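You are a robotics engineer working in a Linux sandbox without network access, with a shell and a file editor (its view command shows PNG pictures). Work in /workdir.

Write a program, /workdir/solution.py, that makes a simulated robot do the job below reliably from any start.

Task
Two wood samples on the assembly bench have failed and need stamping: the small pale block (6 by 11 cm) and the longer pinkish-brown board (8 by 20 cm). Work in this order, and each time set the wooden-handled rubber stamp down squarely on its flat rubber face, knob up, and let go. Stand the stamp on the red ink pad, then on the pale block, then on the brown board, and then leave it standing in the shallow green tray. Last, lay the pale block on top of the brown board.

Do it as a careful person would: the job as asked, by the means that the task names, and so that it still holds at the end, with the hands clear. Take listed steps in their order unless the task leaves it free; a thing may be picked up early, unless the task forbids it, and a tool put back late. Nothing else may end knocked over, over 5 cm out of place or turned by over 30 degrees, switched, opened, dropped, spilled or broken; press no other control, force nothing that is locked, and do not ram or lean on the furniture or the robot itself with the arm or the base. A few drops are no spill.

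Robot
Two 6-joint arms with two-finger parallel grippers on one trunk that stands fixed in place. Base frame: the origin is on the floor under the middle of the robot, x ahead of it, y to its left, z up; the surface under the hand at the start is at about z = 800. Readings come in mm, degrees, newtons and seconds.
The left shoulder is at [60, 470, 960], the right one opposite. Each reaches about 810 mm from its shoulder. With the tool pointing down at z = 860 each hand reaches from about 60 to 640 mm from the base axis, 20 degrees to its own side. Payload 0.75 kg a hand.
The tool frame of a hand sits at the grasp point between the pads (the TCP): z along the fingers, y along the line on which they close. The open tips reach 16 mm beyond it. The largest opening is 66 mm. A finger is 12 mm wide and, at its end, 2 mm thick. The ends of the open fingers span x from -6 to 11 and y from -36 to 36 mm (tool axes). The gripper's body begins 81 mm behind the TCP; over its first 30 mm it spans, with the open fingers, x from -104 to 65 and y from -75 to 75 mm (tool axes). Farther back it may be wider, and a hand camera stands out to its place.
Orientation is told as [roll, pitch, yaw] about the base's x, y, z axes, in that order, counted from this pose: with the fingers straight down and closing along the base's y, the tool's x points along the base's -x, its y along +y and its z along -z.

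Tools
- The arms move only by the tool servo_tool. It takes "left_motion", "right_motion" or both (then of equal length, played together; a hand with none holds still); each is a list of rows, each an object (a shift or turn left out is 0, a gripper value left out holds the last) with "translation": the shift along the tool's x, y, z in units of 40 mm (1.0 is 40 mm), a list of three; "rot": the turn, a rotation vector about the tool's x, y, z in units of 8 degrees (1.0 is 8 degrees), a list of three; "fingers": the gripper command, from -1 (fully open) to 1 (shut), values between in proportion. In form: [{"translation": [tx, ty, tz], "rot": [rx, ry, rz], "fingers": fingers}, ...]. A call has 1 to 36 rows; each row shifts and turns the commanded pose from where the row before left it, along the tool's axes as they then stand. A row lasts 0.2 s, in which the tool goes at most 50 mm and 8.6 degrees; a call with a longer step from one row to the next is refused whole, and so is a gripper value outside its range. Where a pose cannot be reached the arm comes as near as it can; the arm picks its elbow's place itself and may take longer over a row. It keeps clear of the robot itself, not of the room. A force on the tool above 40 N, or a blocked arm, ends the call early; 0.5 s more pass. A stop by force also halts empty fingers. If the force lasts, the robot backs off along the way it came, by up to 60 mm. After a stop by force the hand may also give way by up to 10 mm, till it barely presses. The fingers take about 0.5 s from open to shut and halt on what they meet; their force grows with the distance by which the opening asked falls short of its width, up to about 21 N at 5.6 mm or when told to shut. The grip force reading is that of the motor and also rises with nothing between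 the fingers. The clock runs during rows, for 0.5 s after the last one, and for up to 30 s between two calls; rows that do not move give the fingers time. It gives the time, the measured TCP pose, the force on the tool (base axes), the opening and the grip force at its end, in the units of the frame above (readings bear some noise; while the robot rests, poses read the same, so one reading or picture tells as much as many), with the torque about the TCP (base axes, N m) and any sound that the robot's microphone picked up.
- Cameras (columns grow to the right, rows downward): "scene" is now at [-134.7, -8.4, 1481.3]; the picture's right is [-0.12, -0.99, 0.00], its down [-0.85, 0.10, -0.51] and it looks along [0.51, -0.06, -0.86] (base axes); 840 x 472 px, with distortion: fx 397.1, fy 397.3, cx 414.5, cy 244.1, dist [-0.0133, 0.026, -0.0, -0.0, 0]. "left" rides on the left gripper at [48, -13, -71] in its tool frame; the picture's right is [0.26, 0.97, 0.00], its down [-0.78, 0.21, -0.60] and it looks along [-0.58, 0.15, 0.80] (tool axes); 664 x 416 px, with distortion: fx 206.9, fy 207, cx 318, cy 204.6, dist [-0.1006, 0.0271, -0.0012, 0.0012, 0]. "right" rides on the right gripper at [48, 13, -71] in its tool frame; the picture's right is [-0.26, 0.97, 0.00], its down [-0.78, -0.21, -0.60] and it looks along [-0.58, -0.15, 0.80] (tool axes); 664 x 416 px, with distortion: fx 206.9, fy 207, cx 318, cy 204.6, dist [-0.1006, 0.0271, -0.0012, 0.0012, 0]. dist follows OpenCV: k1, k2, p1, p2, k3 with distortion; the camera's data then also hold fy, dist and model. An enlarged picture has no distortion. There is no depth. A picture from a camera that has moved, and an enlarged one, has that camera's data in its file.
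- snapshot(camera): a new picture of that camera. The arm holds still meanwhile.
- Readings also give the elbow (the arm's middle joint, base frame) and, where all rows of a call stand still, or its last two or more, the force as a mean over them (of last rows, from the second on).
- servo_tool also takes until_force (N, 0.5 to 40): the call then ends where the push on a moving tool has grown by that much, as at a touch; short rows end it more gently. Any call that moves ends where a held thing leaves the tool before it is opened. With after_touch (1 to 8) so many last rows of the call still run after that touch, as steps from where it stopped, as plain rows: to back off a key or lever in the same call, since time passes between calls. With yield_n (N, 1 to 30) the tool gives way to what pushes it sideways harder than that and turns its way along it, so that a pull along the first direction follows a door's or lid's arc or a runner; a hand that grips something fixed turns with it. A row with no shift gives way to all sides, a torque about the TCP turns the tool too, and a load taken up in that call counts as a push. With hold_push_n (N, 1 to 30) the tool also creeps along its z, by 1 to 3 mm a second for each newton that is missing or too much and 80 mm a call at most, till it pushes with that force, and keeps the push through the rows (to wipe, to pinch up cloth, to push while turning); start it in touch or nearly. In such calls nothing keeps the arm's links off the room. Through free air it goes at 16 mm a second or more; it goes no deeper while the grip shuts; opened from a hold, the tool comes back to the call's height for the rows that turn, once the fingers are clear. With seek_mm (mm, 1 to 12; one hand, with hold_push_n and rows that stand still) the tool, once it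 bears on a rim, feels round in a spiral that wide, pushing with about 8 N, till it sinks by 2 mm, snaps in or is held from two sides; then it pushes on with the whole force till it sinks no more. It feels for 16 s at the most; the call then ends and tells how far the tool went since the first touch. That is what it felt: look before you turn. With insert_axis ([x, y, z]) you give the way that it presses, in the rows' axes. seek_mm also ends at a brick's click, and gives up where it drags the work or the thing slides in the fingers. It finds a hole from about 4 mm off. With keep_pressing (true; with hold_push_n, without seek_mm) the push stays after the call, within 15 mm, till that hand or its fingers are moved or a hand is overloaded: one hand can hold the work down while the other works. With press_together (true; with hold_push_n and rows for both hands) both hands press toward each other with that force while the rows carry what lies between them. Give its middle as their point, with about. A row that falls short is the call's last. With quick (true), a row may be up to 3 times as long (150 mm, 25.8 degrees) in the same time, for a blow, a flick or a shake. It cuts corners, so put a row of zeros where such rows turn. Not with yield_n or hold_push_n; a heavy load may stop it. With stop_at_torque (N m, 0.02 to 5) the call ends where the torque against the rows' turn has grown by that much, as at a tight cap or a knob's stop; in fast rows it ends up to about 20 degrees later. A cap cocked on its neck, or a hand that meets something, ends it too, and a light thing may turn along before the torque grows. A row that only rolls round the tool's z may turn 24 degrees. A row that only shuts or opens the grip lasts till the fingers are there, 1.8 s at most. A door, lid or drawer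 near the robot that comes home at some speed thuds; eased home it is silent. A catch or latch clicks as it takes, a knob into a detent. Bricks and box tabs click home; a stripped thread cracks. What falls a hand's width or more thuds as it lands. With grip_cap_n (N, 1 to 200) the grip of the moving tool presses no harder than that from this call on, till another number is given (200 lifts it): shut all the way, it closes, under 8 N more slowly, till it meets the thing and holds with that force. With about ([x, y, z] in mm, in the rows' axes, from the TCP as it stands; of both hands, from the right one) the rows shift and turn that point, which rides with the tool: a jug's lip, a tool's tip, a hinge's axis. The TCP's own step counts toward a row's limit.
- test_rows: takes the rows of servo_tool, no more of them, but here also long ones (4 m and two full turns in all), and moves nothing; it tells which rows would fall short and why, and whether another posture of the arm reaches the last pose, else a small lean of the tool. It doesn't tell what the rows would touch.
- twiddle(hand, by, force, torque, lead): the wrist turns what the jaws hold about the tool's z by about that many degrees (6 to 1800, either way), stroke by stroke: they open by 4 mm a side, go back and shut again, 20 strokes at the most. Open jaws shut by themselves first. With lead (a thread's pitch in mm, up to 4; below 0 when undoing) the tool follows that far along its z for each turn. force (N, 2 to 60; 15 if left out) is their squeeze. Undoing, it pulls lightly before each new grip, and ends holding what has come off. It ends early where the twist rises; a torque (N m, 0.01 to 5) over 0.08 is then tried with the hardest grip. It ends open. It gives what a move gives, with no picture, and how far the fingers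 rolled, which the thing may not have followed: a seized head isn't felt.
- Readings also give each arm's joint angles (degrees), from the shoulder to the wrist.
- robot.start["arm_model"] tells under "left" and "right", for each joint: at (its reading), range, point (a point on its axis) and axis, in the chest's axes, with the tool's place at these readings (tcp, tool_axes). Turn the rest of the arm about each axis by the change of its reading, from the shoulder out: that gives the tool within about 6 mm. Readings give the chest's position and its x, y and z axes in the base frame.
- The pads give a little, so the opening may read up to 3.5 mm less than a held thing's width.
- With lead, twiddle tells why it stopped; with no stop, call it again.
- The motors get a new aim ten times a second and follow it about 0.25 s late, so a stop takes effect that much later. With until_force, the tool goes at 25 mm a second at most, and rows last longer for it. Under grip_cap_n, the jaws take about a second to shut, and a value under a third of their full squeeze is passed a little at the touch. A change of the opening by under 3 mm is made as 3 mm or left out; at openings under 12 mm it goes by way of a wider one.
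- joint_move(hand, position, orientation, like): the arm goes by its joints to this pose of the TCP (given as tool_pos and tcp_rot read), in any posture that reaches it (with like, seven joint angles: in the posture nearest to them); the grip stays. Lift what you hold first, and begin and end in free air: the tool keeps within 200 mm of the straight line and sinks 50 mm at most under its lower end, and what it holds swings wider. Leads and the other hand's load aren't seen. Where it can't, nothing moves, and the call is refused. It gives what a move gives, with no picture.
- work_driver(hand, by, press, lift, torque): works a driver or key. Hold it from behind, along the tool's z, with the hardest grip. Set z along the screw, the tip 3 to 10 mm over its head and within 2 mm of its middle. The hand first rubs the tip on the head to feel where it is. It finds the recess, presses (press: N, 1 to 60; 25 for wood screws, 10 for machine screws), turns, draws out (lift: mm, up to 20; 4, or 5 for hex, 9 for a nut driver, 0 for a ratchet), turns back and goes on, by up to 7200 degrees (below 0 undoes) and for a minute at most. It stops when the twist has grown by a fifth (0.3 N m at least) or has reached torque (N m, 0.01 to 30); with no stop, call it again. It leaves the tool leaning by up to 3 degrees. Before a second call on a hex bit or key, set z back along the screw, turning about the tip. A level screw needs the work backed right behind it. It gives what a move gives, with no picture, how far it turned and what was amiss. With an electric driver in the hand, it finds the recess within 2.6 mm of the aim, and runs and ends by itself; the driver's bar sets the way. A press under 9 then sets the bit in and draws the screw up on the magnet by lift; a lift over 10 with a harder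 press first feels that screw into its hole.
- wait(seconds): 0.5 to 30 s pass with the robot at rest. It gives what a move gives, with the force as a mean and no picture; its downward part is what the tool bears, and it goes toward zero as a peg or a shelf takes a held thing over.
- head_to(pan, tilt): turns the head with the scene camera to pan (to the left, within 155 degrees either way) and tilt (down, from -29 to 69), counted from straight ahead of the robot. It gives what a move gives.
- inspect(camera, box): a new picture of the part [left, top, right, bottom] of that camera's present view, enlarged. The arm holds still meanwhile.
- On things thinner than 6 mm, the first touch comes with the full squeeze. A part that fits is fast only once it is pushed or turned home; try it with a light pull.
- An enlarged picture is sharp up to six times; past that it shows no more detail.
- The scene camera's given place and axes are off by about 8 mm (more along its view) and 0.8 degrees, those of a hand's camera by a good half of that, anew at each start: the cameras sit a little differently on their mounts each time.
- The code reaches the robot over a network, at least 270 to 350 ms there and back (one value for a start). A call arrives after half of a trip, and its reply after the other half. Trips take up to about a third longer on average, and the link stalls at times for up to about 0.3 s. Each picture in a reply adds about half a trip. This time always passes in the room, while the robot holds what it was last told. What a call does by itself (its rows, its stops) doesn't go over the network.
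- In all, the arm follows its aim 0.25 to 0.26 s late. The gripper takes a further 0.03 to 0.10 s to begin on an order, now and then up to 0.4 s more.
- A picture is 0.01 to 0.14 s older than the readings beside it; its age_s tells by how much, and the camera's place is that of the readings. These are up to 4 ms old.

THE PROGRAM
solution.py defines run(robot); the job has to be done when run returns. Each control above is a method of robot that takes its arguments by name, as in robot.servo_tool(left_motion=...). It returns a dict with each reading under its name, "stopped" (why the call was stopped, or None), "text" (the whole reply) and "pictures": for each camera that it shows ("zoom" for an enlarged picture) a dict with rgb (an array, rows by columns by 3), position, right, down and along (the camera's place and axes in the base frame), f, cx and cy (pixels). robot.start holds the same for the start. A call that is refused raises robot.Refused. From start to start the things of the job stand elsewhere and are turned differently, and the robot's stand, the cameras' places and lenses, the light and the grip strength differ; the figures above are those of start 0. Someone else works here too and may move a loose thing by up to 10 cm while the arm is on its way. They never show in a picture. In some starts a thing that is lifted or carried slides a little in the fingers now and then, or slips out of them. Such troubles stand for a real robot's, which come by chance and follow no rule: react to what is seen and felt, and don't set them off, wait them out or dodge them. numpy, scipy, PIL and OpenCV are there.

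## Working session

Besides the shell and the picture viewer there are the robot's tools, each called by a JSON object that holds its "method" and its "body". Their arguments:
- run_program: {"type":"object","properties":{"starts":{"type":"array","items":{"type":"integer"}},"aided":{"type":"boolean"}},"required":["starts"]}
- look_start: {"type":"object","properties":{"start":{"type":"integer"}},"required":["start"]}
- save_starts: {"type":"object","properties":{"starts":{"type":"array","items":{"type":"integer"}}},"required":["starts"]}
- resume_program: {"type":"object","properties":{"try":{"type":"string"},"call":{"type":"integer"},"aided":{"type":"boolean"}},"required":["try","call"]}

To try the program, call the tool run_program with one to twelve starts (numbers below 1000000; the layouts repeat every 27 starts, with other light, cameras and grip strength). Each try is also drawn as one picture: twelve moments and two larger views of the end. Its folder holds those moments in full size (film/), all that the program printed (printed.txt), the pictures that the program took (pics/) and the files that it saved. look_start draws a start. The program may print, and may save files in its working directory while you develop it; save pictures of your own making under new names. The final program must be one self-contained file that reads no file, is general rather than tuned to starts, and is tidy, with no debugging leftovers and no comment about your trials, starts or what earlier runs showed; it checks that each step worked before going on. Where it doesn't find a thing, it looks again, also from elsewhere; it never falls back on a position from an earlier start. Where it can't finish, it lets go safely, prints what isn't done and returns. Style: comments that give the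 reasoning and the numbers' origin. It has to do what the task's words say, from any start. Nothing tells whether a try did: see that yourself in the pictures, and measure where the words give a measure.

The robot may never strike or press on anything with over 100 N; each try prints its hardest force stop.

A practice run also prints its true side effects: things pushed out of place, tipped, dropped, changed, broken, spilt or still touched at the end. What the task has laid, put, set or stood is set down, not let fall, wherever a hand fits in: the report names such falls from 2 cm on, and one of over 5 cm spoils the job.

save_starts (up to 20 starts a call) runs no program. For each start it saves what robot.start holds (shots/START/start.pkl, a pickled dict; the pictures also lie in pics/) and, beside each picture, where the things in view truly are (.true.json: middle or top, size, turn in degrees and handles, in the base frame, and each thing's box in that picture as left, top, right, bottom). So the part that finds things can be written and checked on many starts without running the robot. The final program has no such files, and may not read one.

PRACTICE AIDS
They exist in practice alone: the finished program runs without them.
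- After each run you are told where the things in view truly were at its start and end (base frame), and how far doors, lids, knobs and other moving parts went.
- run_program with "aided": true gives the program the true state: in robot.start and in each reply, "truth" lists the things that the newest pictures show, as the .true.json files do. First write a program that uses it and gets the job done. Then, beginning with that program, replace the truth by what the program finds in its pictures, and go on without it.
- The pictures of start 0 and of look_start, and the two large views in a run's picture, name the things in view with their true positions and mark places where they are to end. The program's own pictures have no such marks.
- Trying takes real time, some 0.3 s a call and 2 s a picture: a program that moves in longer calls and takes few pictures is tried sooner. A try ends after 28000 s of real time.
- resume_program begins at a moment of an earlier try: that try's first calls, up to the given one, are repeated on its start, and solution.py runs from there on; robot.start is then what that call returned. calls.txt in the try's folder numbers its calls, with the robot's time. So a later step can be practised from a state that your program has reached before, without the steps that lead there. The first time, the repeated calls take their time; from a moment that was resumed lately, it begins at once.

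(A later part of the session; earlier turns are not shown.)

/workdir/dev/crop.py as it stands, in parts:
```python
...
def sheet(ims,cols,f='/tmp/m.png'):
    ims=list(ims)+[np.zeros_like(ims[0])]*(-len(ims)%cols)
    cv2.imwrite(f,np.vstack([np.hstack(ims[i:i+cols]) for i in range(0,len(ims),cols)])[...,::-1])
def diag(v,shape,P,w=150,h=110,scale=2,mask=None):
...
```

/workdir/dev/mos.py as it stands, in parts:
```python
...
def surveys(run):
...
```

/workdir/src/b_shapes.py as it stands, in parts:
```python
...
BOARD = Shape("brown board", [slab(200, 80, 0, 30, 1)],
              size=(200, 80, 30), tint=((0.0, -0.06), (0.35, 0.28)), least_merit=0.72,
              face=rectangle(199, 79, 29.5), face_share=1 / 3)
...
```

View /tmp/m.png

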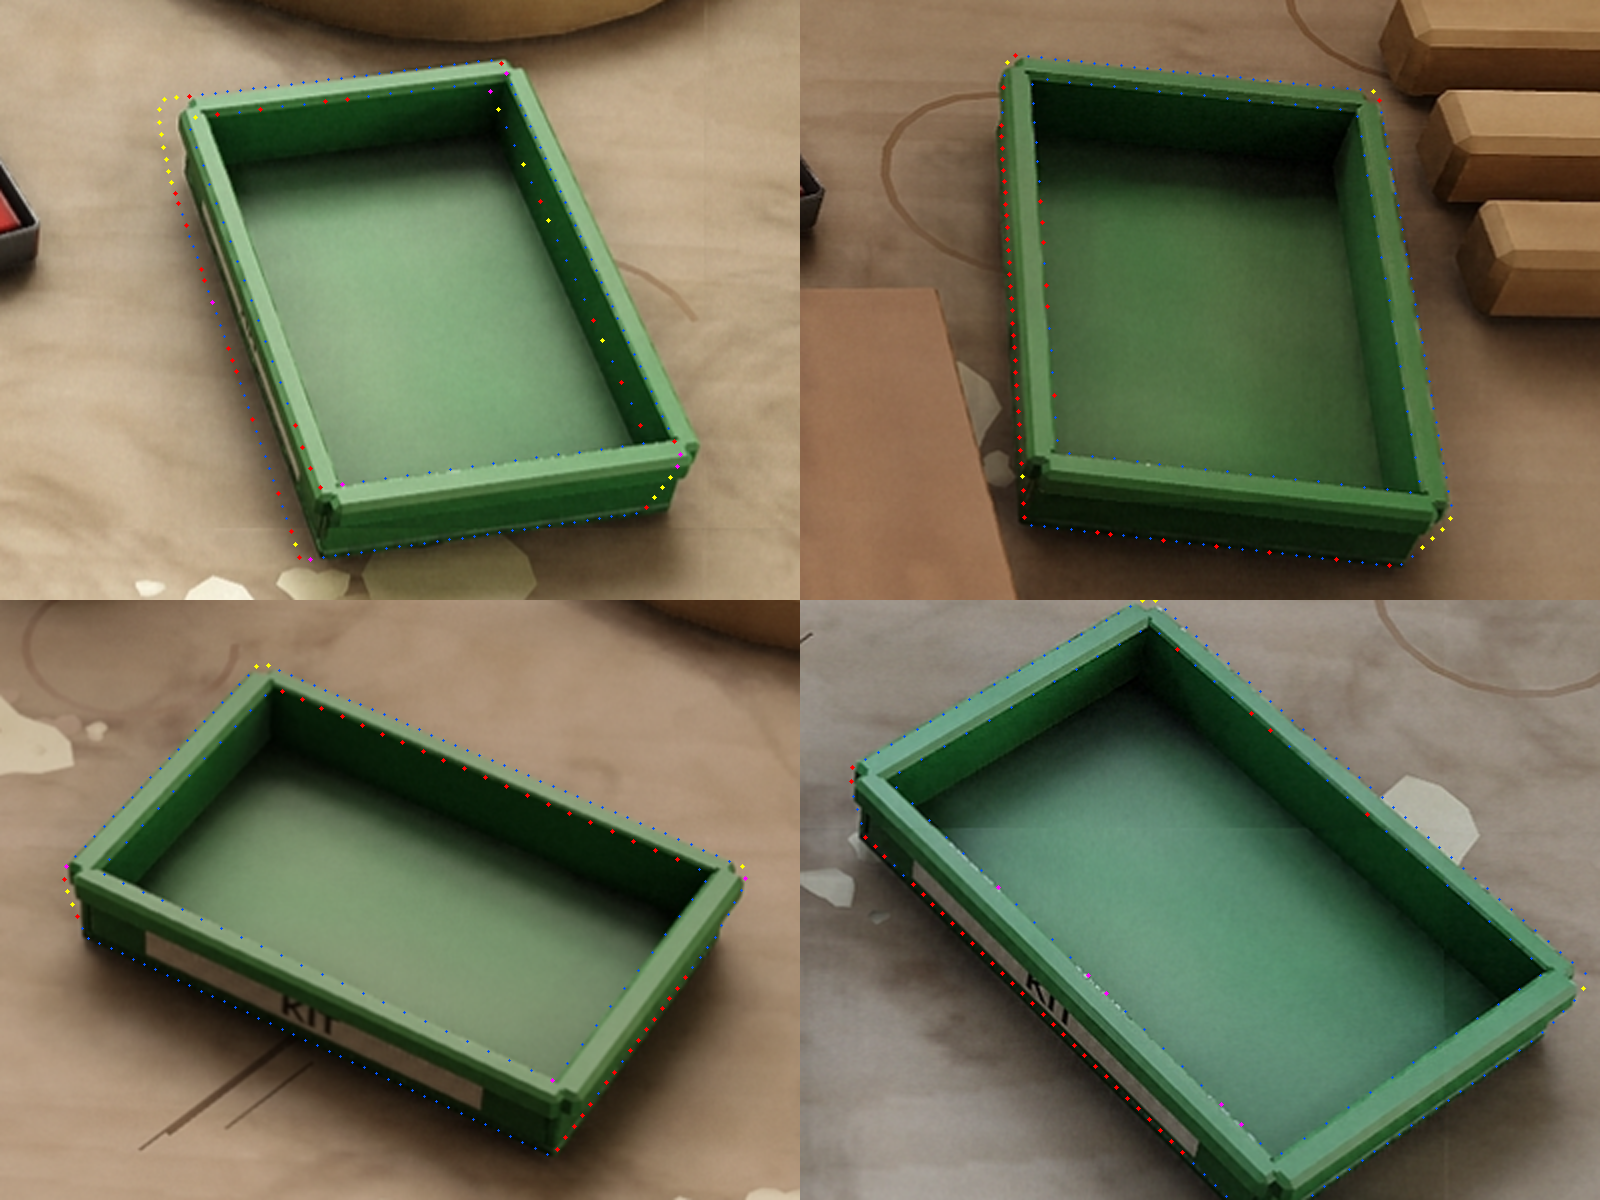

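{"method": "run_program", "body": {"starts": [121,122,123,124,125,126,129,130,131,132,133,134]}}

```text
start 121: the program ran to its end; ended at 774 s after 327 calls; force stops 0; side effects: none; picture: runs/016_start121/film.png
truly, at the start (base frame, mm): rubber stamp middle [314.0, 136.0, 839.0], turned 167.0 degrees; ink pad top [636.0, 159.0, 814.0], turned 82.0 degrees; ash test piece middle [285.0, 279.0, 809.0], turned -5.0 degrees; walnut sample board middle [278.0, -31.0, 815.0], turned -105.0 degrees; kit tray top [605.0, -67.0, 804.0], turned 89.0 degrees; kit tray middle [605.0, -67.0, 815.0], turned 89.0 degrees; ink pad middle [600.0, 164.0, 808.0], turned 82.0 degrees; palm sander run button middle [738.0, 90.0, 900.0], slid to -0.0 (shut 0.0, open 5.0); carpenter pencil middle [475.0, 577.0, 803.0], turned -92.0 degrees
truly, at the end (base frame, mm): rubber stamp middle [601.0, -69.0, 843.0], turned 89.0 degrees; ink pad top [636.0, 159.0, 814.0], turned 82.0 degrees; ash test piece middle [278.0, -30.0, 839.0], turned -105.0 degrees; walnut sample board middle [278.0, -31.0, 815.0], turned -105.0 degrees; kit tray top [605.0, -67.0, 804.0], turned 89.0 degrees; stool leg middle [500.0, -470.0, 814.0], turned -90.0 degrees; carpenter pencil middle [475.0, 577.0, 803.0], turned -92.0 degrees; stool leg middle [550.0, -470.0, 814.0], turned -90.0 degrees; moisture meter power button middle [570.0, 570.0, 836.0], slid to -0.0 (shut 0.0, open 5.0); clamps drawer middle [390.0, -435.0, 668.0], slid to 0.0 (shut 0.0, open 312.0)
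truly, parts that move: palm sander run button slides from 0 (shut) to 5 (open) mm: -0 at the start, -0 to -0 on the way, -0 at the end; moisture meter power button slides from 0 (shut) to 5 (open) mm: -0 at the start, -0 to -0 on the way, -0 at the end; clamps drawer slides from 0 (shut) to 312 (open) mm: 0 at the start, 0 to 0 on the way, 0 at the end; abrasives drawer slides from 0 (shut) to 312 (open) mm: 0 at the start, 0 to 0 on the way, 0 at the end; palm sander pad turns from 0 (shut) to 360 (open) degrees: 0 at the start, 0 to 0 on the way, 0 at the end; cordless driver trigger slides from 0 (shut) to 5 (open) mm: -0 at the start, -0 to -0 on the way, -0 at the end; cordless driver direction slider slides from 0 (shut) to 12 (open) mm: -0 at the start, -0 to -0 on the way, -0 at the end; bits drawer slides from 0 (shut) to 312 (open) mm: 0 at the start, 0 to 0 on the way, 0 at the end
pale block to brown board: the pale block isn't where it was
pale block to brown board: the pale block isn't where it was
pale block to brown board: the pale block isn't where it was
pale block to brown board: the pale block isn't where it was
pale block to brown board: the pale block isn't where it was
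Not done: pale block on brown board

start 122: the program ran to its end; ended at 327 s after 220 calls; force stops 0; side effects: none; picture: runs/016_start122/film.png
truly, at the start (base frame, mm): rubber stamp middle [395.0, 34.0, 839.0], turned 117.0 degrees; ink pad top [537.0, 52.0, 814.0], turned -132.0 degrees; ash test piece middle [384.0, 149.0, 809.0], turned -126.0 degrees; walnut sample board middle [350.0, -104.0, 815.0], turned 0.0 degrees; kit tray top [462.0, -273.0, 804.0], turned -116.0 degrees; kit tray middle [462.0, -273.0, 815.0], turned -116.0 degrees; ink pad middle [564.0, 28.0, 808.0], turned -132.0 degrees; palm sander run button middle [738.0, 40.0, 900.0], slid to -0.0 (shut 0.0, open 5.0); moisture meter power button middle [570.0, 426.0, 836.0], slid to -0.0 (shut 0.0, open 5.0)
truly, at the end (base frame, mm): rubber stamp middle [464.0, -269.0, 843.0], turned 64.0 degrees; ink pad top [537.0, 52.0, 814.0], turned -132.0 degrees; ash test piece middle [351.0, -104.0, 839.0], turned -180.0 degrees; walnut sample board middle [350.0, -104.0, 815.0], turned 0.0 degrees; kit tray top [462.0, -273.0, 804.0], turned -117.0 degrees; carpenter pencil middle [475.0, 527.0, 803.0], turned -92.0 degrees; stool leg middle [500.0, -520.0, 814.0], turned -90.0 degrees; kit tray middle [462.0, -273.0, 815.0], turned -117.0 degrees; stool leg middle [550.0, -520.0, 814.0], turned -90.0 degrees; moisture meter power button middle [570.0, 426.0, 836.0], slid to -0.0 (shut 0.0, open 5.0); clamps drawer middle [390.0, -485.0, 668.0], slid to 0.0 (shut 0.0, open 312.0); moisture meter middle [570.0, 448.0, 814.0], turned 0.0 degrees
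truly, parts that move: palm sander run button slides from 0 (shut) to 5 (open) mm: -0 at the start, -0 to -0 on the way, -0 at the end; moisture meter power button slides from 0 (shut) to 5 (open) mm: -0 at the start, -0 to -0 on the way, -0 at the end; clamps drawer slides from 0 (shut) to 312 (open) mm: 0 at the start, 0 to 0 on the way, 0 at the end; abrasives drawer slides from 0 (shut) to 312 (open) mm: 0 at the start, 0 to 0 on the way, 0 at the end; palm sander pad turns from 0 (shut) to 360 (open) degrees: 0 at the start, 0 to 0 on the way, 0 at the end; cordless driver trigger slides from 0 (shut) to 5 (open) mm: -0 at the start, -0 to -0 on the way, -0 at the end; cordless driver direction slider slides from 0 (shut) to 12 (open) mm: -0 at the start, -0 to -0 on the way, -0 at the end

start 123: the program ran to its end; ended at 255 s after 176 calls; force stops 0; side effects: none; picture: runs/016_start123/film.png
truly, at the start (base frame, mm): rubber stamp middle [445.0, 113.0, 839.0], turned 132.0 degrees; ink pad top [603.0, 118.0, 814.0], turned 161.0 degrees; ash test piece middle [440.0, 268.0, 809.0], turned -45.0 degrees; walnut sample board middle [280.0, -29.0, 815.0], turned -70.0 degrees; kit tray top [471.0, -186.0, 804.0], turned 135.0 degrees; kit tray middle [471.0, -186.0, 815.0], turned 135.0 degrees; ink pad middle [591.0, 84.0, 808.0], turned 161.0 degrees; carpenter pencil middle [475.0, 577.0, 803.0], turned -92.0 degrees; moisture meter power button middle [624.0, 515.0, 836.0], slid to -0.0 (shut 0.0, open 5.0); palm sander run button middle [738.0, 90.0, 900.0], slid to -0.0 (shut 0.0, open 5.0); moisture meter middle [624.0, 537.0, 814.0], turned 0.0 degrees; cordless driver trigger middle [797.0, 260.0, 948.0], slid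 to -0.0 (shut 0.0, open 5.0); driver battery middle [820.0, 260.0, 1039.0], turned -90.0 degrees
truly, at the end (base frame, mm): rubber stamp middle [472.0, -185.0, 843.0], turned 135.0 degrees; ink pad top [603.0, 118.0, 814.0], turned 161.0 degrees; ash test piece middle [280.0, -30.0, 839.0], turned -70.0 degrees; walnut sample board middle [280.0, -29.0, 815.0], turned -70.0 degrees; kit tray top [471.0, -186.0, 804.0], turned 135.0 degrees; stool leg middle [500.0, -470.0, 814.0], turned -90.0 degrees; carpenter pencil middle [475.0, 577.0, 803.0], turned -92.0 degrees; stool leg middle [550.0, -470.0, 814.0], turned -90.0 degrees; clamps drawer middle [390.0, -435.0, 668.0], slid to 0.0 (shut 0.0, open 312.0)
truly, parts that move: moisture meter power button slides from 0 (shut) to 5 (open) mm: -0 at the start, -0 to -0 on the way, -0 at the end; palm sander run button slides from 0 (shut) to 5 (open) mm: -0 at the start, -0 to -0 on the way, -0 at the end; cordless driver trigger slides from 0 (shut) to 5 (open) mm: -0 at the start, -0 to -0 on the way, -0 at the end; clamps drawer slides from 0 (shut) to 312 (open) mm: 0 at the start, 0 to 0 on the way, 0 at the end; abrasives drawer slides from 0 (shut) to 312 (open) mm: 0 at the start, 0 to 0 on the way, 0 at the end; cordless driver direction slider slides from 0 (shut) to 12 (open) mm: -0 at the start, -0 to -0 on the way, -0 at the end; palm sander pad turns from 0 (shut) to 360 (open) degrees: 0 at the start, 0 to 0 on the way, 0 at the end; bits drawer slides from 0 (shut) to 312 (open) mm: 0 at the start, 0 to 0 on the way, 0 at the end

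start 124: the program ran to its end; ended at 267 s after 177 calls; force stops 0; side effects: none; picture: runs/016_start124/film.png
truly, at the start (base frame, mm): rubber stamp middle [496.0, 292.0, 839.0], turned -97.0 degrees; ink pad top [589.0, 261.0, 814.0], turned -109.0 degrees; ash test piece middle [376.0, 345.0, 809.0], turned 41.0 degrees; walnut sample board middle [305.0, 183.0, 815.0], turned -167.0 degrees; kit tray top [453.0, -45.0, 804.0], turned -100.0 degrees; kit tray middle [453.0, -45.0, 815.0], turned -100.0 degrees; abrasives drawer middle [390.0, 95.0, 668.0], slid to 0.0 (shut 0.0, open 312.0); carpenter pencil middle [475.0, 577.0, 803.0], turned -92.0 degrees; ink pad middle [623.0, 249.0, 808.0], turned -109.0 degrees
truly, at the end (base frame, mm): rubber stamp middle [453.0, -46.0, 843.0], turned -100.0 degrees; ink pad top [589.0, 260.0, 814.0], turned -109.0 degrees; ash test piece middle [305.0, 187.0, 839.0], turned 15.0 degrees; walnut sample board middle [305.0, 183.0, 815.0], turned -167.0 degrees; kit tray top [453.0, -45.0, 804.0], turned -100.0 degrees; stool leg middle [500.0, -470.0, 814.0], turned -90.0 degrees; carpenter pencil middle [475.0, 577.0, 803.0], turned -92.0 degrees; stool leg middle [550.0, -470.0, 814.0], turned -90.0 degrees; clamps drawer middle [390.0, -435.0, 668.0], slid to 0.0 (shut 0.0, open 312.0)
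truly, parts that move: abrasives drawer slides from 0 (shut) to 312 (open) mm: 0 at the start, 0 to 0 on the way, 0 at the end; clamps drawer slides from 0 (shut) to 312 (open) mm: 0 at the start, 0 to 0 on the way, 0 at the end; cordless driver trigger slides from 0 (shut) to 5 (open) mm: -0 at the start, -0 to -0 on the way, -0 at the end; palm sander run button slides from 0 (shut) to 5 (open) mm: -0 at the start, -0 to -0 on the way, -0 at the end; cordless driver direction slider slides from 0 (shut) to 12 (open) mm: -0 at the start, -0 to -0 on the way, -0 at the end; palm sander pad turns from 0 (shut) to 360 (open) degrees: 0 at the start, 0 to 0 on the way, 0 at the end; moisture meter power button slides from 0 (shut) to 5 (open) mm: -0 at the start, -0 to -0 on the way, -0 at the end; thickness gauge lifting lever turns from 0 (shut) to 35 (open) degrees: -0 at the start, -0 to -0 on the way, -0 at the end

start 125: the program ran to its end; ended at 311 s after 199 calls; force stops 0; side effects: none; picture: runs/016_start125/film.png
truly, at the start (base frame, mm): rubber stamp middle [419.0, 210.0, 839.0], turned -160.0 degrees; ink pad top [619.0, 130.0, 814.0], turned 24.0 degrees; ash test piece middle [386.0, 393.0, 809.0], turned -121.0 degrees; walnut sample board middle [347.0, 89.0, 815.0], turned 178.0 degrees; kit tray top [419.0, -65.0, 804.0], turned -146.0 degrees; kit tray middle [419.0, -65.0, 815.0], turned -146.0 degrees; carpenter pencil middle [475.0, 577.0, 803.0], turned -92.0 degrees; ink pad middle [604.0, 163.0, 808.0], turned 24.0 degrees; moisture meter power button middle [570.0, 654.0, 836.0], slid to -0.0 (shut 0.0, open 5.0); moisture meter middle [570.0, 676.0, 814.0], turned 0.0 degrees; palm sander run button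 middle [738.0, 90.0, 900.0], slid to -0.0 (shut 0.0, open 5.0); beech dowel middle [670.0, 610.0, 805.0], turned -80.0 degrees; cordless driver trigger middle [797.0, 260.0, 948.0], slid to -0.0 (shut 0.0, open 5.0); thickness gauge lifting lever middle [805.0, 550.0, 1017.0], turned to -0.0 degrees (shut 0.0, open 35.0); driver battery middle [820.0, 260.0, 1039.0], turned -90.0 degrees; bits drawer middle [390.0, 625.0, 668.0], slid to 0.0 (shut 0.0, open 312.0)
truly, at the end (base frame, mm): rubber stamp middle [418.0, -64.0, 843.0], turned 34.0 degrees; ink pad top [619.0, 130.0, 814.0], turned 24.0 degrees; ash test piece middle [347.0, 89.0, 839.0], turned 177.0 degrees; walnut sample board middle [347.0, 89.0, 815.0], turned 178.0 degrees; kit tray top [419.0, -65.0, 804.0], turned -146.0 degrees; stool leg middle [500.0, -470.0, 814.0], turned -90.0 degrees; carpenter pencil middle [475.0, 577.0, 803.0], turned -92.0 degrees; stool leg middle [550.0, -470.0, 814.0], turned -90.0 degrees; clamps drawer middle [390.0, -435.0, 668.0], slid to 0.0 (shut 0.0, open 312.0)
truly, parts that move: moisture meter power button slides from 0 (shut) to 5 (open) mm: -0 at the start, -0 to -0 on the way, -0 at the end; palm sander run button slides from 0 (shut) to 5 (open) mm: -0 at the start, -0 to -0 on the way, -0 at the end; cordless driver trigger slides from 0 (shut) to 5 (open) mm: -0 at the start, -0 to -0 on the way, -0 at the end; thickness gauge lifting lever turns from 0 (shut) to 35 (open) degrees: -0 at the start, -0 to -0 on the way, -0 at the end; bits drawer slides from 0 (shut) to 312 (open) mm: 0 at the start, 0 to 0 on the way, 0 at the end; clamps drawer slides from 0 (shut) to 312 (open) mm: 0 at the start, 0 to 0 on the way, 0 at the end; abrasives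 drawer slides from 0 (shut) to 312 (open) mm: 0 at the start, 0 to 0 on the way, 0 at the end; cordless driver direction slider slides from 0 (shut) to 12 (open) mm: -0 at the start, -0 to -0 on the way, -0 at the end

start 126: the program ran to its end; ended at 295 s after 184 calls; force stops 0; side effects: none; picture: runs/016_start126/film.png
truly, at the start (base frame, mm): rubber stamp middle [389.0, 196.0, 839.0], turned -31.0 degrees; ink pad top [572.0, 261.0, 814.0], turned -87.0 degrees; ash test piece middle [330.0, 314.0, 809.0], turned 97.0 degrees; walnut sample board middle [244.0, 93.0, 815.0], turned -85.0 degrees; kit tray top [532.0, 20.0, 804.0], turned 51.0 degrees; kit tray middle [532.0, 20.0, 815.0], turned 51.0 degrees; carpenter pencil middle [475.0, 627.0, 803.0], turned -92.0 degrees; moisture meter power button middle [570.0, 633.0, 836.0], slid to -0.0 (shut 0.0, open 5.0); ink pad middle [608.0, 263.0, 808.0], turned -87.0 degrees; moisture meter middle [570.0, 655.0, 814.0], turned 0.0 degrees; bits drawer middle [390.0, 675.0, 668.0], slid to 0.0 (shut 0.0, open 312.0)
truly, at the end (base frame, mm): rubber stamp middle [534.0, 19.0, 843.0], turned 51.0 degrees; ink pad top [572.0, 261.0, 814.0], turned -87.0 degrees; ash test piece middle [244.0, 92.0, 839.0], turned 95.0 degrees; walnut sample board middle [244.0, 93.0, 815.0], turned -85.0 degrees; kit tray top [532.0, 20.0, 804.0], turned 51.0 degrees; stool leg middle [500.0, -420.0, 814.0], turned -90.0 degrees; carpenter pencil middle [475.0, 627.0, 803.0], turned -92.0 degrees; stool leg middle [550.0, -420.0, 814.0], turned -90.0 degrees
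truly, parts that move: moisture meter power button slides from 0 (shut) to 5 (open) mm: -0 at the start, -0 to -0 on the way, -0 at the end; bits drawer slides from 0 (shut) to 312 (open) mm: 0 at the start, 0 to 0 on the way, 0 at the end; abrasives drawer slides from 0 (shut) to 312 (open) mm: 0 at the start, 0 to 0 on the way, 0 at the end; palm sander run button slides from 0 (shut) to 5 (open) mm: -0 at the start, -0 to -0 on the way, -0 at the end; palm sander pad turns from 0 (shut) to 360 (open) degrees: 0 at the start, 0 to 0 on the way, 0 at the end; cordless driver trigger slides from 0 (shut) to 5 (open) mm: -0 at the start, -0 to -0 on the way, -0 at the end; cordless driver direction slider slides from 0 (shut) to 12 (open) mm: -0 at the start, -0 to -0 on the way, -0 at the end

start 129: the program ran to its end; ended at 283 s after 193 calls; force stops 0; side effects: none; picture: runs/016_start129/film.png
truly, at the start (base frame, mm): rubber stamp middle [480.0, 281.0, 839.0], turned -87.0 degrees; ink pad top [640.0, 243.0, 814.0], turned -176.0 degrees; ash test piece middle [346.0, 331.0, 809.0], turned 142.0 degrees; walnut sample board middle [350.0, 102.0, 815.0], turned 0.0 degrees; kit tray top [399.0, -65.0, 804.0], turned 125.0 degrees; kit tray middle [399.0, -65.0, 815.0], turned 125.0 degrees; carpenter pencil middle [475.0, 527.0, 803.0], turned -92.0 degrees; ink pad middle [642.0, 207.0, 808.0], turned -176.0 degrees; moisture meter power button middle [570.0, 632.0, 836.0], slid to -0.0 (shut 0.0, open 5.0); moisture meter middle [570.0, 654.0, 814.0], turned 0.0 degrees; thickness gauge lifting lever middle [805.0, 500.0, 1017.0], turned to -0.0 degrees (shut 0.0, open 35.0); beech dowel middle [670.0, 560.0, 805.0],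 turned -80.0 degrees
truly, at the end (base frame, mm): rubber stamp middle [399.0, -66.0, 843.0], turned -55.0 degrees; ink pad top [640.0, 243.0, 814.0], turned -176.0 degrees; ash test piece middle [350.0, 100.0, 839.0], turned 179.0 degrees; walnut sample board middle [350.0, 102.0, 815.0], turned 0.0 degrees; kit tray top [399.0, -65.0, 804.0], turned 126.0 degrees; carpenter pencil middle [475.0, 527.0, 803.0], turned -92.0 degrees; stool leg middle [500.0, -520.0, 814.0], turned -90.0 degrees; moisture meter power button middle [570.0, 632.0, 836.0], slid to -0.0 (shut 0.0, open 5.0); stool leg middle [550.0, -520.0, 814.0], turned -90.0 degrees; bits drawer middle [390.0, 575.0, 668.0], slid to 0.0 (shut 0.0, open 312.0); moisture meter middle [570.0, 654.0, 814.0], turned 0.0 degrees
truly, parts that move: moisture meter power button slides from 0 (shut) to 5 (open) mm: -0 at the start, -0 to -0 on the way, -0 at the end; thickness gauge lifting lever turns from 0 (shut) to 35 (open) degrees: -0 at the start, -0 to -0 on the way, -0 at the end; clamps drawer slides from 0 (shut) to 312 (open) mm: 0 at the start, 0 to 0 on the way, 0 at the end; bits drawer slides from 0 (shut) to 312 (open) mm: 0 at the start, 0 to 0 on the way, 0 at the end; cordless driver trigger slides from 0 (shut) to 5 (open) mm: -0 at the start, -0 to -0 on the way, -0 at the end; abrasives drawer slides from 0 (shut) to 312 (open) mm: 0 at the start, 0 to 0 on the way, 0 at the end; palm sander pad turns from 0 (shut) to 360 (open) degrees: 0 at the start, 0 to 0 on the way, 0 at the end; palm sander run button slides from 0 (shut) to 5 (open) mm: -0 at the start, -0 to -0 on the way, -0 at the end

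start 130: the program ran to its end; ended at 299 s after 184 calls; force stops 0; side effects: none; picture: runs/016_start130/film.png
truly, at the start (base frame, mm): rubber stamp middle [412.0, 251.0, 839.0], turned 28.0 degrees; ink pad top [636.0, 217.0, 814.0], turned 61.0 degrees; ash test piece middle [429.0, 370.0, 809.0], turned 33.0 degrees; walnut sample board middle [302.0, 159.0, 815.0], turned 101.0 degrees; kit tray top [426.0, -62.0, 804.0], turned 97.0 degrees; kit tray middle [426.0, -62.0, 815.0], turned 97.0 degrees; ink pad middle [604.0, 234.0, 808.0], turned 61.0 degrees; carpenter pencil middle [475.0, 627.0, 803.0], turned -92.0 degrees
truly, at the end (base frame, mm): rubber stamp middle [425.0, -66.0, 843.0], turned 96.0 degrees; ink pad top [636.0, 217.0, 814.0], turned 61.0 degrees; ash test piece middle [305.0, 159.0, 839.0], turned -79.0 degrees; walnut sample board middle [302.0, 159.0, 815.0], turned 101.0 degrees; kit tray top [426.0, -62.0, 804.0], turned 97.0 degrees; stool leg middle [500.0, -420.0, 814.0], turned -90.0 degrees; carpenter pencil middle [475.0, 627.0, 803.0], turned -92.0 degrees; stool leg middle [550.0, -420.0, 814.0], turned -90.0 degrees
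truly, parts that move: abrasives drawer slides from 0 (shut) to 312 (open) mm: 0 at the start, 0 to 0 on the way, 0 at the end; palm sander run button slides from 0 (shut) to 5 (open) mm: -0 at the start, -0 to -0 on the way, -0 at the end; cordless driver trigger slides from 0 (shut) to 5 (open) mm: -0 at the start, -0 to -0 on the way, -0 at the end; palm sander pad turns from 0 (shut) to 360 (open) degrees: 0 at the start, 0 to 0 on the way, 0 at the end; cordless driver direction slider slides from 0 (shut) to 12 (open) mm: -0 at the start, -0 to -0 on the way, -0 at the end; bits drawer slides from 0 (shut) to 312 (open) mm: 0 at the start, 0 to 0 on the way, 0 at the end; moisture meter power button slides from 0 (shut) to 5 (open) mm: -0 at the start, -0 to -0 on the way, -0 at the end; clamps drawer slides from 0 (shut) to 312 (open) mm: 0 at the start, 0 to 0 on the way, 0 at the end

start 131: the program ran to its end; ended at 294 s after 188 calls; force stops 0; side effects: none; picture: runs/016_start131/film.png
truly, at the start (base frame, mm): rubber stamp middle [430.0, 232.0, 839.0], turned 3.0 degrees; ink pad top [646.0, 66.0, 814.0], turned 7.0 degrees; ash test piece middle [311.0, 393.0, 809.0], turned -14.0 degrees; walnut sample board middle [288.0, 137.0, 815.0], turned -75.0 degrees; kit tray top [430.0, -100.0, 804.0], turned -145.0 degrees; kit tray middle [430.0, -100.0, 815.0], turned -145.0 degrees; ink pad middle [641.0, 102.0, 808.0], turned 7.0 degrees; carpenter pencil middle [475.0, 627.0, 803.0], turned -92.0 degrees; palm sander run button middle [738.0, 140.0, 900.0], slid to -0.0 (shut 0.0, open 5.0); moisture meter power button middle [570.0, 665.0, 836.0], slid to -0.0 (shut 0.0, open 5.0)
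truly, at the end (base frame, mm): rubber stamp middle [431.0, -100.0, 843.0], turned 36.0 degrees; ink pad top [646.0, 66.0, 814.0], turned 8.0 degrees; ash test piece middle [289.0, 136.0, 839.0], turned -75.0 degrees; walnut sample board middle [288.0, 137.0, 815.0], turned -75.0 degrees; kit tray top [430.0, -100.0, 804.0], turned -145.0 degrees; stool leg middle [500.0, -420.0, 814.0], turned -90.0 degrees; carpenter pencil middle [475.0, 627.0, 803.0], turned -92.0 degrees; stool leg middle [550.0, -420.0, 814.0], turned -90.0 degrees
truly, parts that move: palm sander run button slides from 0 (shut) to 5 (open) mm: -0 at the start, -0 to -0 on the way, -0 at the end; moisture meter power button slides from 0 (shut) to 5 (open) mm: -0 at the start, -0 to -0 on the way, -0 at the end; abrasives drawer slides from 0 (shut) to 312 (open) mm: 0 at the start, 0 to 0 on the way, 0 at the end; cordless driver trigger slides from 0 (shut) to 5 (open) mm: -0 at the start, -0 to -0 on the way, -0 at the end; cordless driver direction slider slides from 0 (shut) to 12 (open) mm: -0 at the start, -0 to -0 on the way, -0 at the end; palm sander pad turns from 0 (shut) to 360 (open) degrees: 0 at the start, 0 to 0 on the way, 0 at the end; bits drawer slides from 0 (shut) to 312 (open) mm: 0 at the start, 0 to 0 on the way, 0 at the end; clamps drawer slides from 0 (shut) to 312 (open) mm: 0 at the start, 0 to 0 on the way, 0 at the end

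start 132: the program ran to its end; ended at 366 s after 234 calls; force stops 0; side effects: none; picture: runs/016_start132/film.png
truly, at the start (base frame, mm): rubber stamp middle [463.0, -29.0, 839.0], turned 156.0 degrees; ink pad top [588.0, -19.0, 814.0], turned 170.0 degrees; ash test piece middle [380.0, 54.0, 809.0], turned -15.0 degrees; walnut sample board middle [340.0, -182.0, 815.0], turned 88.0 degrees; kit tray top [502.0, -214.0, 804.0], turned -176.0 degrees; kit tray middle [502.0, -214.0, 815.0], turned -176.0 degrees; stool leg middle [550.0, -420.0, 814.0], turned -90.0 degrees; stool leg middle [600.0, -420.0, 814.0], turned -90.0 degrees; stool leg middle [650.0, -420.0, 814.0], turned -90.0 degrees; ink pad middle [582.0, -55.0, 808.0], turned 170.0 degrees; abrasives drawer middle [440.0, 145.0, 668.0], slid to 0.0 (shut 0.0, open 312.0); clamps drawer middle [440.0, -385.0, 668.0], slid to 0.0 (shut 0.0, open 312.0); moisture meter power button middle [620.0, 400.0, 836.0], slid to -0.0 (shut 0.0, open 5.0)
truly, at the end (base frame, mm): rubber stamp middle [504.0, -214.0, 843.0], turned -177.0 degrees; ink pad top [588.0, -19.0, 814.0], turned 170.0 degrees; ash test piece middle [341.0, -182.0, 839.0], turned -92.0 degrees; walnut sample board middle [340.0, -182.0, 815.0], turned 88.0 degrees; kit tray top [502.0, -214.0, 804.0], turned -176.0 degrees; stool leg middle [550.0, -420.0, 814.0], turned -90.0 degrees; carpenter pencil middle [525.0, 627.0, 803.0], turned -92.0 degrees
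truly, parts that move: abrasives drawer slides from 0 (shut) to 312 (open) mm: 0 at the start, 0 to 0 on the way, 0 at the end; clamps drawer slides from 0 (shut) to 312 (open) mm: 0 at the start, 0 to 0 on the way, 0 at the end; moisture meter power button slides from 0 (shut) to 5 (open) mm: -0 at the start, -0 to -0 on the way, -0 at the end; palm sander run button slides from 0 (shut) to 5 (open) mm: -0 at the start, -0 to -0 on the way, -0 at the end; palm sander pad turns from 0 (shut) to 360 (open) degrees: 0 at the start, 0 to 0 on the way, 0 at the end; cordless driver direction slider slides from 0 (shut) to 12 (open) mm: -0 at the start, -0 to -0 on the way, -0 at the end; cordless driver trigger slides from 0 (shut) to 5 (open) mm: -0 at the start, -0 to -0 on the way, -0 at the end

start 133: the program ran to its end; ended at 286 s after 186 calls; force stops 0; side effects: none; picture: runs/016_start133/film.png
truly, at the start (base frame, mm): rubber stamp middle [373.0, 93.0, 839.0], turned 36.0 degrees; ink pad top [613.0, 80.0, 814.0], turned 110.0 degrees; ash test piece middle [427.0, 278.0, 809.0], turned 56.0 degrees; walnut sample board middle [350.0, 1.0, 815.0], turned 0.0 degrees; kit tray top [402.0, -143.0, 804.0], turned -159.0 degrees; kit tray middle [402.0, -143.0, 815.0], turned -159.0 degrees; ink pad middle [579.0, 68.0, 808.0], turned 110.0 degrees; stool leg middle [500.0, -370.0, 814.0], turned -90.0 degrees; palm sander run button middle [738.0, 190.0, 900.0], slid to -0.0 (shut 0.0, open 5.0); stool leg middle [550.0, -370.0, 814.0], turned -90.0 degrees; moisture meter power button middle [570.0, 531.0, 836.0], slid to -0.0 (shut 0.0, open 5.0); sander battery middle [780.0, 190.0, 934.0], turned -90.0 degrees; stool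 leg middle [600.0, -370.0, 814.0], turned -90.0 degrees
truly, at the end (base frame, mm): rubber stamp middle [404.0, -144.0, 843.0], turned -159.0 degrees; ink pad top [613.0, 80.0, 814.0], turned 110.0 degrees; ash test piece middle [352.0, -1.0, 839.0], turned -1.0 degrees; walnut sample board middle [350.0, 1.0, 815.0], turned 0.0 degrees; kit tray top [402.0, -143.0, 804.0], turned -159.0 degrees; stool leg middle [500.0, -370.0, 814.0], turned -90.0 degrees; stool leg middle [550.0, -370.0, 814.0], turned -90.0 degrees; moisture meter power button middle [570.0, 531.0, 836.0], slid to -0.0 (shut 0.0, open 5.0); carpenter pencil middle [475.0, 677.0, 803.0], turned -92.0 degrees
truly, parts that move: palm sander run button slides from 0 (shut) to 5 (open) mm: -0 at the start, -0 to -0 on the way, -0 at the end; moisture meter power button slides from 0 (shut) to 5 (open) mm: -0 at the start, -0 to -0 on the way, -0 at the end; abrasives drawer slides from 0 (shut) to 312 (open) mm: 0 at the start, 0 to 0 on the way, 0 at the end; palm sander pad turns from 0 (shut) to 360 (open) degrees: 0 at the start, 0 to 0 on the way, 0 at the end; cordless driver trigger slides from 0 (shut) to 5 (open) mm: -0 at the start, -0 to -0 on the way, -0 at the end; cordless driver direction slider slides from 0 (shut) to 12 (open) mm: -0 at the start, -0 to -0 on the way, -0 at the end; clamps drawer slides from 0 (shut) to 312 (open) mm: 0 at the start, 0 to 0 on the way, 0 at the end

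start 134: the program ran to its end; ended at 260 s after 178 calls; force stops 0; side effects: none; picture: runs/016_start134/film.png
truly, at the start (base frame, mm): rubber stamp middle [462.0, 147.0, 839.0], turned -170.0 degrees; ink pad top [595.0, 129.0, 814.0], turned -178.0 degrees; ash test piece middle [340.0, 99.0, 809.0], turned -2.0 degrees; walnut sample board middle [396.0, -15.0, 815.0], turned 0.0 degrees; kit tray top [513.0, -170.0, 804.0], turned -4.0 degrees; kit tray middle [513.0, -170.0, 815.0], turned -4.0 degrees; ink pad middle [596.0, 93.0, 808.0], turned -178.0 degrees; palm sander run button middle [738.0, 90.0, 900.0], slid to -0.0 (shut 0.0, open 5.0); sander battery middle [780.0, 90.0, 934.0], turned -90.0 degrees; cordless driver trigger middle [797.0, 260.0, 948.0], slid to -0.0 (shut 0.0, open 5.0); stool leg middle [500.0, -470.0, 814.0], turned -90.0 degrees; moisture meter power button middle [616.0, 515.0, 836.0], slid to -0.0 (shut 0.0, open 5.0)
truly, at the end (base frame, mm): rubber stamp middle [514.0, -169.0, 843.0], turned 176.0 degrees; ink pad top [595.0, 129.0, 814.0], turned -178.0 degrees; ash test piece middle [396.0, -19.0, 839.0], turned -1.0 degrees; walnut sample board middle [396.0, -15.0, 815.0], turned 0.0 degrees; kit tray top [513.0, -170.0, 804.0], turned -4.0 degrees; stool leg middle [500.0, -470.0, 814.0], turned -90.0 degrees; carpenter pencil middle [475.0, 577.0, 803.0], turned -92.0 degrees; stool leg middle [550.0, -470.0, 814.0], turned -90.0 degrees
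truly, parts that move: palm sander run button slides from 0 (shut) to 5 (open) mm: -0 at the start, -0 to -0 on the way, -0 at the end; cordless driver trigger slides from 0 (shut) to 5 (open) mm: -0 at the start, -0 to -0 on the way, -0 at the end; moisture meter power button slides from 0 (shut) to 5 (open) mm: -0 at the start, -0 to -0 on the way, -0 at the end; clamps drawer slides from 0 (shut) to 312 (open) mm: 0 at the start, 0 to 0 on the way, 0 at the end; abrasives drawer slides from 0 (shut) to 312 (open) mm: 0 at the start, 0 to 0 on the way, 0 at the end; cordless driver direction slider slides from 0 (shut) to 12 (open) mm: -0 at the start, -0 to -0 on the way, -0 at the end; palm sander pad turns from 0 (shut) to 360 (open) degrees: 0 at the start, 0 to 0 on the way, 0 at the end
```

```bash
cd /workdir/runs; grep -vE '^ +(move|lower|look)' 016_start121/log.txt | sed -n '/plan pale block/,$p' | cut -c1-150 | grep -v "survey \(stamp\|ink\|green\)" | head -90
```

```text
plan pale block brown board left 2.8 (280.7 287.7 820.7 yaw 175.4 tilt 170.0) (275.5 -24.2 850.7 yaw 75.3 tilt 170.0)
  sight pale block [ 0.1 -0.2  0.   0.1  0.4 -0.1] 0.88 1.00
  dump 23
  sight pale block [ 1.   0.1 -0.3  0.3 -0.   0.1] 0.92 0.99
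  dump 24
  grasp miss [-0.9  0.2 -0.5]
  width 59.3
  held pale block [-1.5 -2.   0.2 -0.2 -0.2 -0.1] 0.91 0.71 59.3
  check brown board [-0.4 -1.2  0.  -0.  -0.  -0.4] 0.61 0.47
  dump 25
  held pale block [ 0.7 -0.3 -0.5 -0.2  0.7 -0. ] 0.90 0.73 59.3
  held pale block [ 0.  -0.  -0.   0.   0.   0.1] 0.90 0.73 59.3
  place miss [ -0.3  -0.6 -10.   -0.3   0.2   0.4]
  gap -0.35171406232836944 [-0.1  1.1  0.4  0.5 -0.1 -0. ]
  check brown board [ 0.1 -1.4  0.  -0.  -0.  -0. ] 0.65 0.40
  dump 26
survey pale block (275.4 -22.5 830.0 yaw -104.8 tilt 0.0) 0.97 1.00
survey brown board (275.7 -22.8 800.0 yaw 75.3 tilt 0.0) 0.66 0.79
  dump 27
survey brown board (533.0 129.1 800.5 yaw 82.3 tilt 0.6) 0.51 0.57
  dump 28
survey brown board (687.9 -107.2 800.4 yaw 178.4 tilt 0.9) 0.64 0.63
  dump 29
   FORCE [21.1, -14.7, 5.0]
survey brown board (619.4 222.6 800.0 yaw 84.2 tilt 0.3) 0.45 0.91
  dump 30
survey brown board (528.0 -473.4 797.9 yaw 90.7 tilt 0.6) 0.77 0.95
  dump 31
room brown board -414.52481520028994
plan pale block brown board right 2.0 (275.8 -21.1 850.7 yaw -104.8 tilt 170.0) (527.8 -474.4 848.6 yaw 90.6 tilt 169.5)
  sight pale block [ -2.9   6.  -30.4  -0.1   0.1   0. ] 0.52 1.00
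  dump 32
survey pale block (702.2 543.3 819.5 yaw 5.1 tilt 12.6) 0.66 1.00
TROUBLE the pale block isn't where it was
survey pale block (272.2 -22.3 835.0 yaw 75.8 tilt 1.4) 0.89 1.00
survey brown board (275.7 -22.8 800.0 yaw 75.3 tilt 0.0) 0.65 0.79
  dump 33
survey brown board (614.4 115.9 799.7 yaw 82.7 tilt 0.2) 0.55 0.60
  dump 34
survey brown board (763.1 -157.1 800.3 yaw 101.5 tilt 0.2) 0.49 1.00
  dump 35
   FORCE [-19.3, 14.3, -7.2]
survey brown board (620.3 223.2 799.9 yaw 83.4 tilt 0.1) 0.42 0.90
  dump 36
survey brown board (528.1 -473.5 797.8 yaw 90.4 tilt 0.6) 0.77 0.95
  dump 37
room brown board -inf
plan pale block brown board right 3.8 (273.2 -19.7 854.1 yaw -104.2 tilt 178.6) (527.9 -476.0 846.8 yaw 90.4 tilt 179.4)
  sight pale block [  0.3   1.1 -35.   -1.   -0.9  -0.5] 0.52 1.00
  dump 38
survey pale block (672.0 549.8 806.4 yaw 66.0 tilt 19.1) 0.63 1.00
TROUBLE the pale block isn't where it was
survey pale block (272.1 -22.2 835.2 yaw 75.8 tilt 1.5) 0.89 1.00
survey brown board (530.6 -463.9 800.0 yaw 90.7 tilt 0.0) 0.60 1.00
  dump 39
survey brown board (605.6 221.6 799.3 yaw 84.7 tilt 0.9) 0.44 1.00
  dump 40
survey brown board (753.3 -257.4 800.5 yaw 109.6 tilt 0.4) 0.49 1.00
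  dump 41
survey brown board (549.9 128.2 799.8 yaw 81.5 tilt 0.4) 0.32 0.79
  dump 42
survey brown board (527.8 -473.7 797.6 yaw 90.5 tilt 0.5) 0.75 0.97
  dump 43
room brown board -inf
plan pale block brown board right 5.1 (272.4 -22.9 857.0 yaw -104.6 tilt 159.0) (527.6 -473.1 849.4 yaw 90.4 tilt 159.6)
  sight pale block [  1.8  11.5 -35.3  -1.6  -0.7  -0.4] 0.53 1.00
  dump 44
survey pale block (698.9 555.0 818.1 yaw 85.3 tilt 10.2) 0.72 1.00
TROUBLE the pale block isn't where it was
survey pale block (272.2 -22.2 835.1 yaw 75.8 tilt 1.5) 0.89 1.00
survey brown board (275.7 -22.8 800.0 yaw 75.3 tilt 0.0) 0.68 0.79
  dump 45
survey brown board (605.2 222.1 799.4 yaw 85.0 tilt 0.7) 0.42 1.00
  dump 46
survey brown board (763.4 -161.9 800.6 yaw 99.1 tilt 0.3) 0.51 1.00
  dump 47
survey brown board (620.8 223.1 799.9 yaw 83.1 tilt 0.2) 0.40 0.90
  dump 48
survey brown board (527.6 -472.4 798.5 yaw 90.6 tilt 0.5) 0.73 1.00
  dump 49
room brown board -inf
plan pale block brown board right 5.7 (271.0 -28.4 855.1 yaw 75.4 tilt 159.0) (527.4 -478.0 848.6 yaw 90.7 tilt 160.4)
  sight pale block [ -8.2  -9.  -35.2  -1.2  -0.9  -0.5] 0.50 1.00
  dump 50
survey pale block (282.6 -12.0 800.2 yaw 75.2 tilt 0.2) 0.50 1.00
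TROUBLE the pale block isn't where it was
survey pale block (272.3 -22.2 834.9 yaw 75.9 tilt 1.5) 0.89 1.00
survey brown board (275.7 -22.8 800.0 yaw 75.3 tilt 0.0) 0.67 0.79
  dump 51
survey brown board (613.7 115.6 799.5 yaw 82.3 tilt 0.1) 0.53 0.62
```

View /workdir/runs/016_start121/d27.jpg

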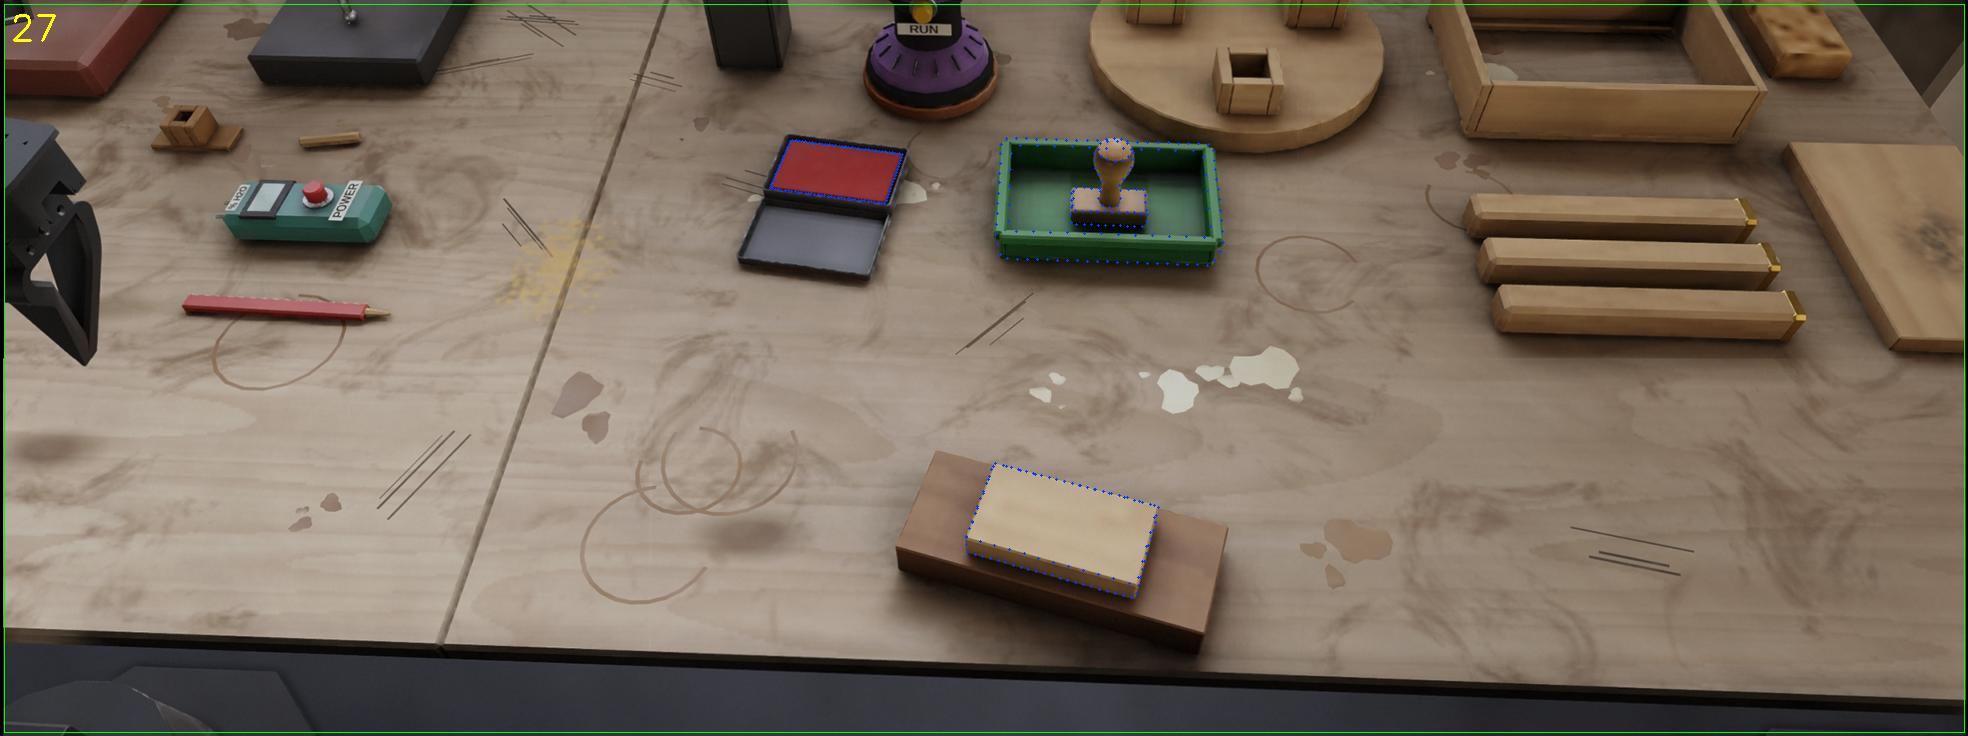

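```bash
cd /workdir/runs && grep -E 'survey brown|check brown|^level' 016_start121/log.txt | head -12; for s in 122 123 124 125 126 129 130 131 132 133 134; do echo -n "$s: "; for t in stamp pale brown ink green; do grep "^survey $t" 016_start$s/log.txt | tail -n +2 | awk '{m=$(NF-1)*sqrt($NF); if(NR==1||m<lo)lo=m} END{printf "%.2f ",lo}'; done; grep -E 'check' 016_start$s/log.txt | awk '{printf " %s",$(NF-1)}'; echo -n ' sight'; grep -E ' (sight|held)' 016_start$s/log.txt | awk '/sight/{m=$(NF-1); if(!a||m<a)a=m} /held/{m=$(NF-2); if(!b||m<b)b=m} END{print "",a,b}'; done
```

```text
survey brown board (278.1 -25.0 795.1 yaw 75.1 tilt 0.5) 0.77 1.00
level 2 [0.  0.  7.3 0.2 0.2 0. ] [np.float64(-7.788904996259021), np.float64(-6.9052141130737255)]
survey brown board (275.8 -22.7 800.0 yaw 75.3 tilt 0.0) 0.78 1.00
survey brown board (275.8 -22.8 800.0 yaw 75.3 tilt 0.0) 0.78 1.00
survey brown board (275.8 -22.8 800.0 yaw 75.2 tilt 0.0) 0.79 1.00
  check brown board [ 0.2 -0.   0.  -0.  -0.  -0.1] 0.67 0.68
  check brown board [ 0.3 -0.1  0.  -0.  -0.  -0.1] 0.67 0.62
survey brown board (275.9 -22.8 800.0 yaw 75.2 tilt 0.0) 0.76 0.93
survey brown board (275.8 -22.8 800.0 yaw 75.3 tilt 0.0) 0.79 1.00
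  check brown board [-0.4 -1.2  0.  -0.  -0.  -0.4] 0.61 0.47
  check brown board [ 0.1 -1.4  0.  -0.  -0.  -0. ] 0.65 0.40
survey brown board (275.7 -22.8 800.0 yaw 75.3 tilt 0.0) 0.66 0.79
122: 0.84 0.91 0.99 0.85 0.85  0.95 0.96 0.98 0.96 1.00 0.98 0.86 0.88 1.00 1.00 sight 0.85 0.82
123: 0.88 0.88 0.88 0.87 0.91  0.96 0.96 0.97 0.98 1.00 1.00 0.89 0.94 1.00 0.99 sight 0.87 0.89
124: 0.84 0.87 0.84 0.87 0.84  0.97 0.96 0.96 0.95 0.80 0.79 0.93 0.93 0.79 0.79 sight 0.87 0.81
125: 0.89 0.91 1.00 0.89 0.94  0.97 0.98 0.96 0.98 0.99 0.99 0.95 0.93 1.00 1.00 sight 0.83 0.84
126: 0.84 0.88 0.77 0.83 0.86  0.94 0.97 0.98 0.99 0.82 0.82 0.92 0.93 0.77 0.76 sight 0.85 0.82
129: 0.91 0.87 0.99 0.89 0.90  0.96 0.97 0.97 0.95 0.99 0.99 0.98 0.98 0.98 0.99 sight 0.87 0.79
130: 0.85 0.89 0.86 0.86 0.86  0.94 0.97 0.95 0.96 0.98 0.99 0.94 0.89 0.97 0.94 sight 0.81 0.75
131: 0.95 0.90 0.85 0.90 0.83  0.98 0.99 0.92 0.95 0.96 0.97 0.87 0.81 0.92 0.92 sight 0.84 0.90
132: 0.88 0.89 0.88 0.89 0.92  0.95 0.93 0.97 0.90 1.00 1.00 0.91 0.91 1.00 1.00 sight 0.83 0.84
133: 0.90 0.90 0.98 0.85 0.91  0.96 0.97 0.96 0.97 1.00 1.00 0.91 0.88 1.00 1.00 sight 0.88 0.84
134: 0.92 0.84 0.97 0.90 0.88  0.99 0.98 0.95 0.96 0.99 0.99 0.90 0.85 0.99 0.99 sight 0.82 0.82
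```

```bash
cd /workdir/dev && cat > /tmp/t3.py <<'E'
exec(open('/workdir/dev/mos.py').read())
ims=[]
for run in ('016_start121','016_start124','016_start126','016_start130'):
    v,T=surveys(run)[0]; P=T[BOARD]
    ims.append(diag(v,BOARD,P,w=250,h=190,scale=2))
sheet(ims,2)
E
python3 /tmp/t3.py
```

```text
(no output)
```

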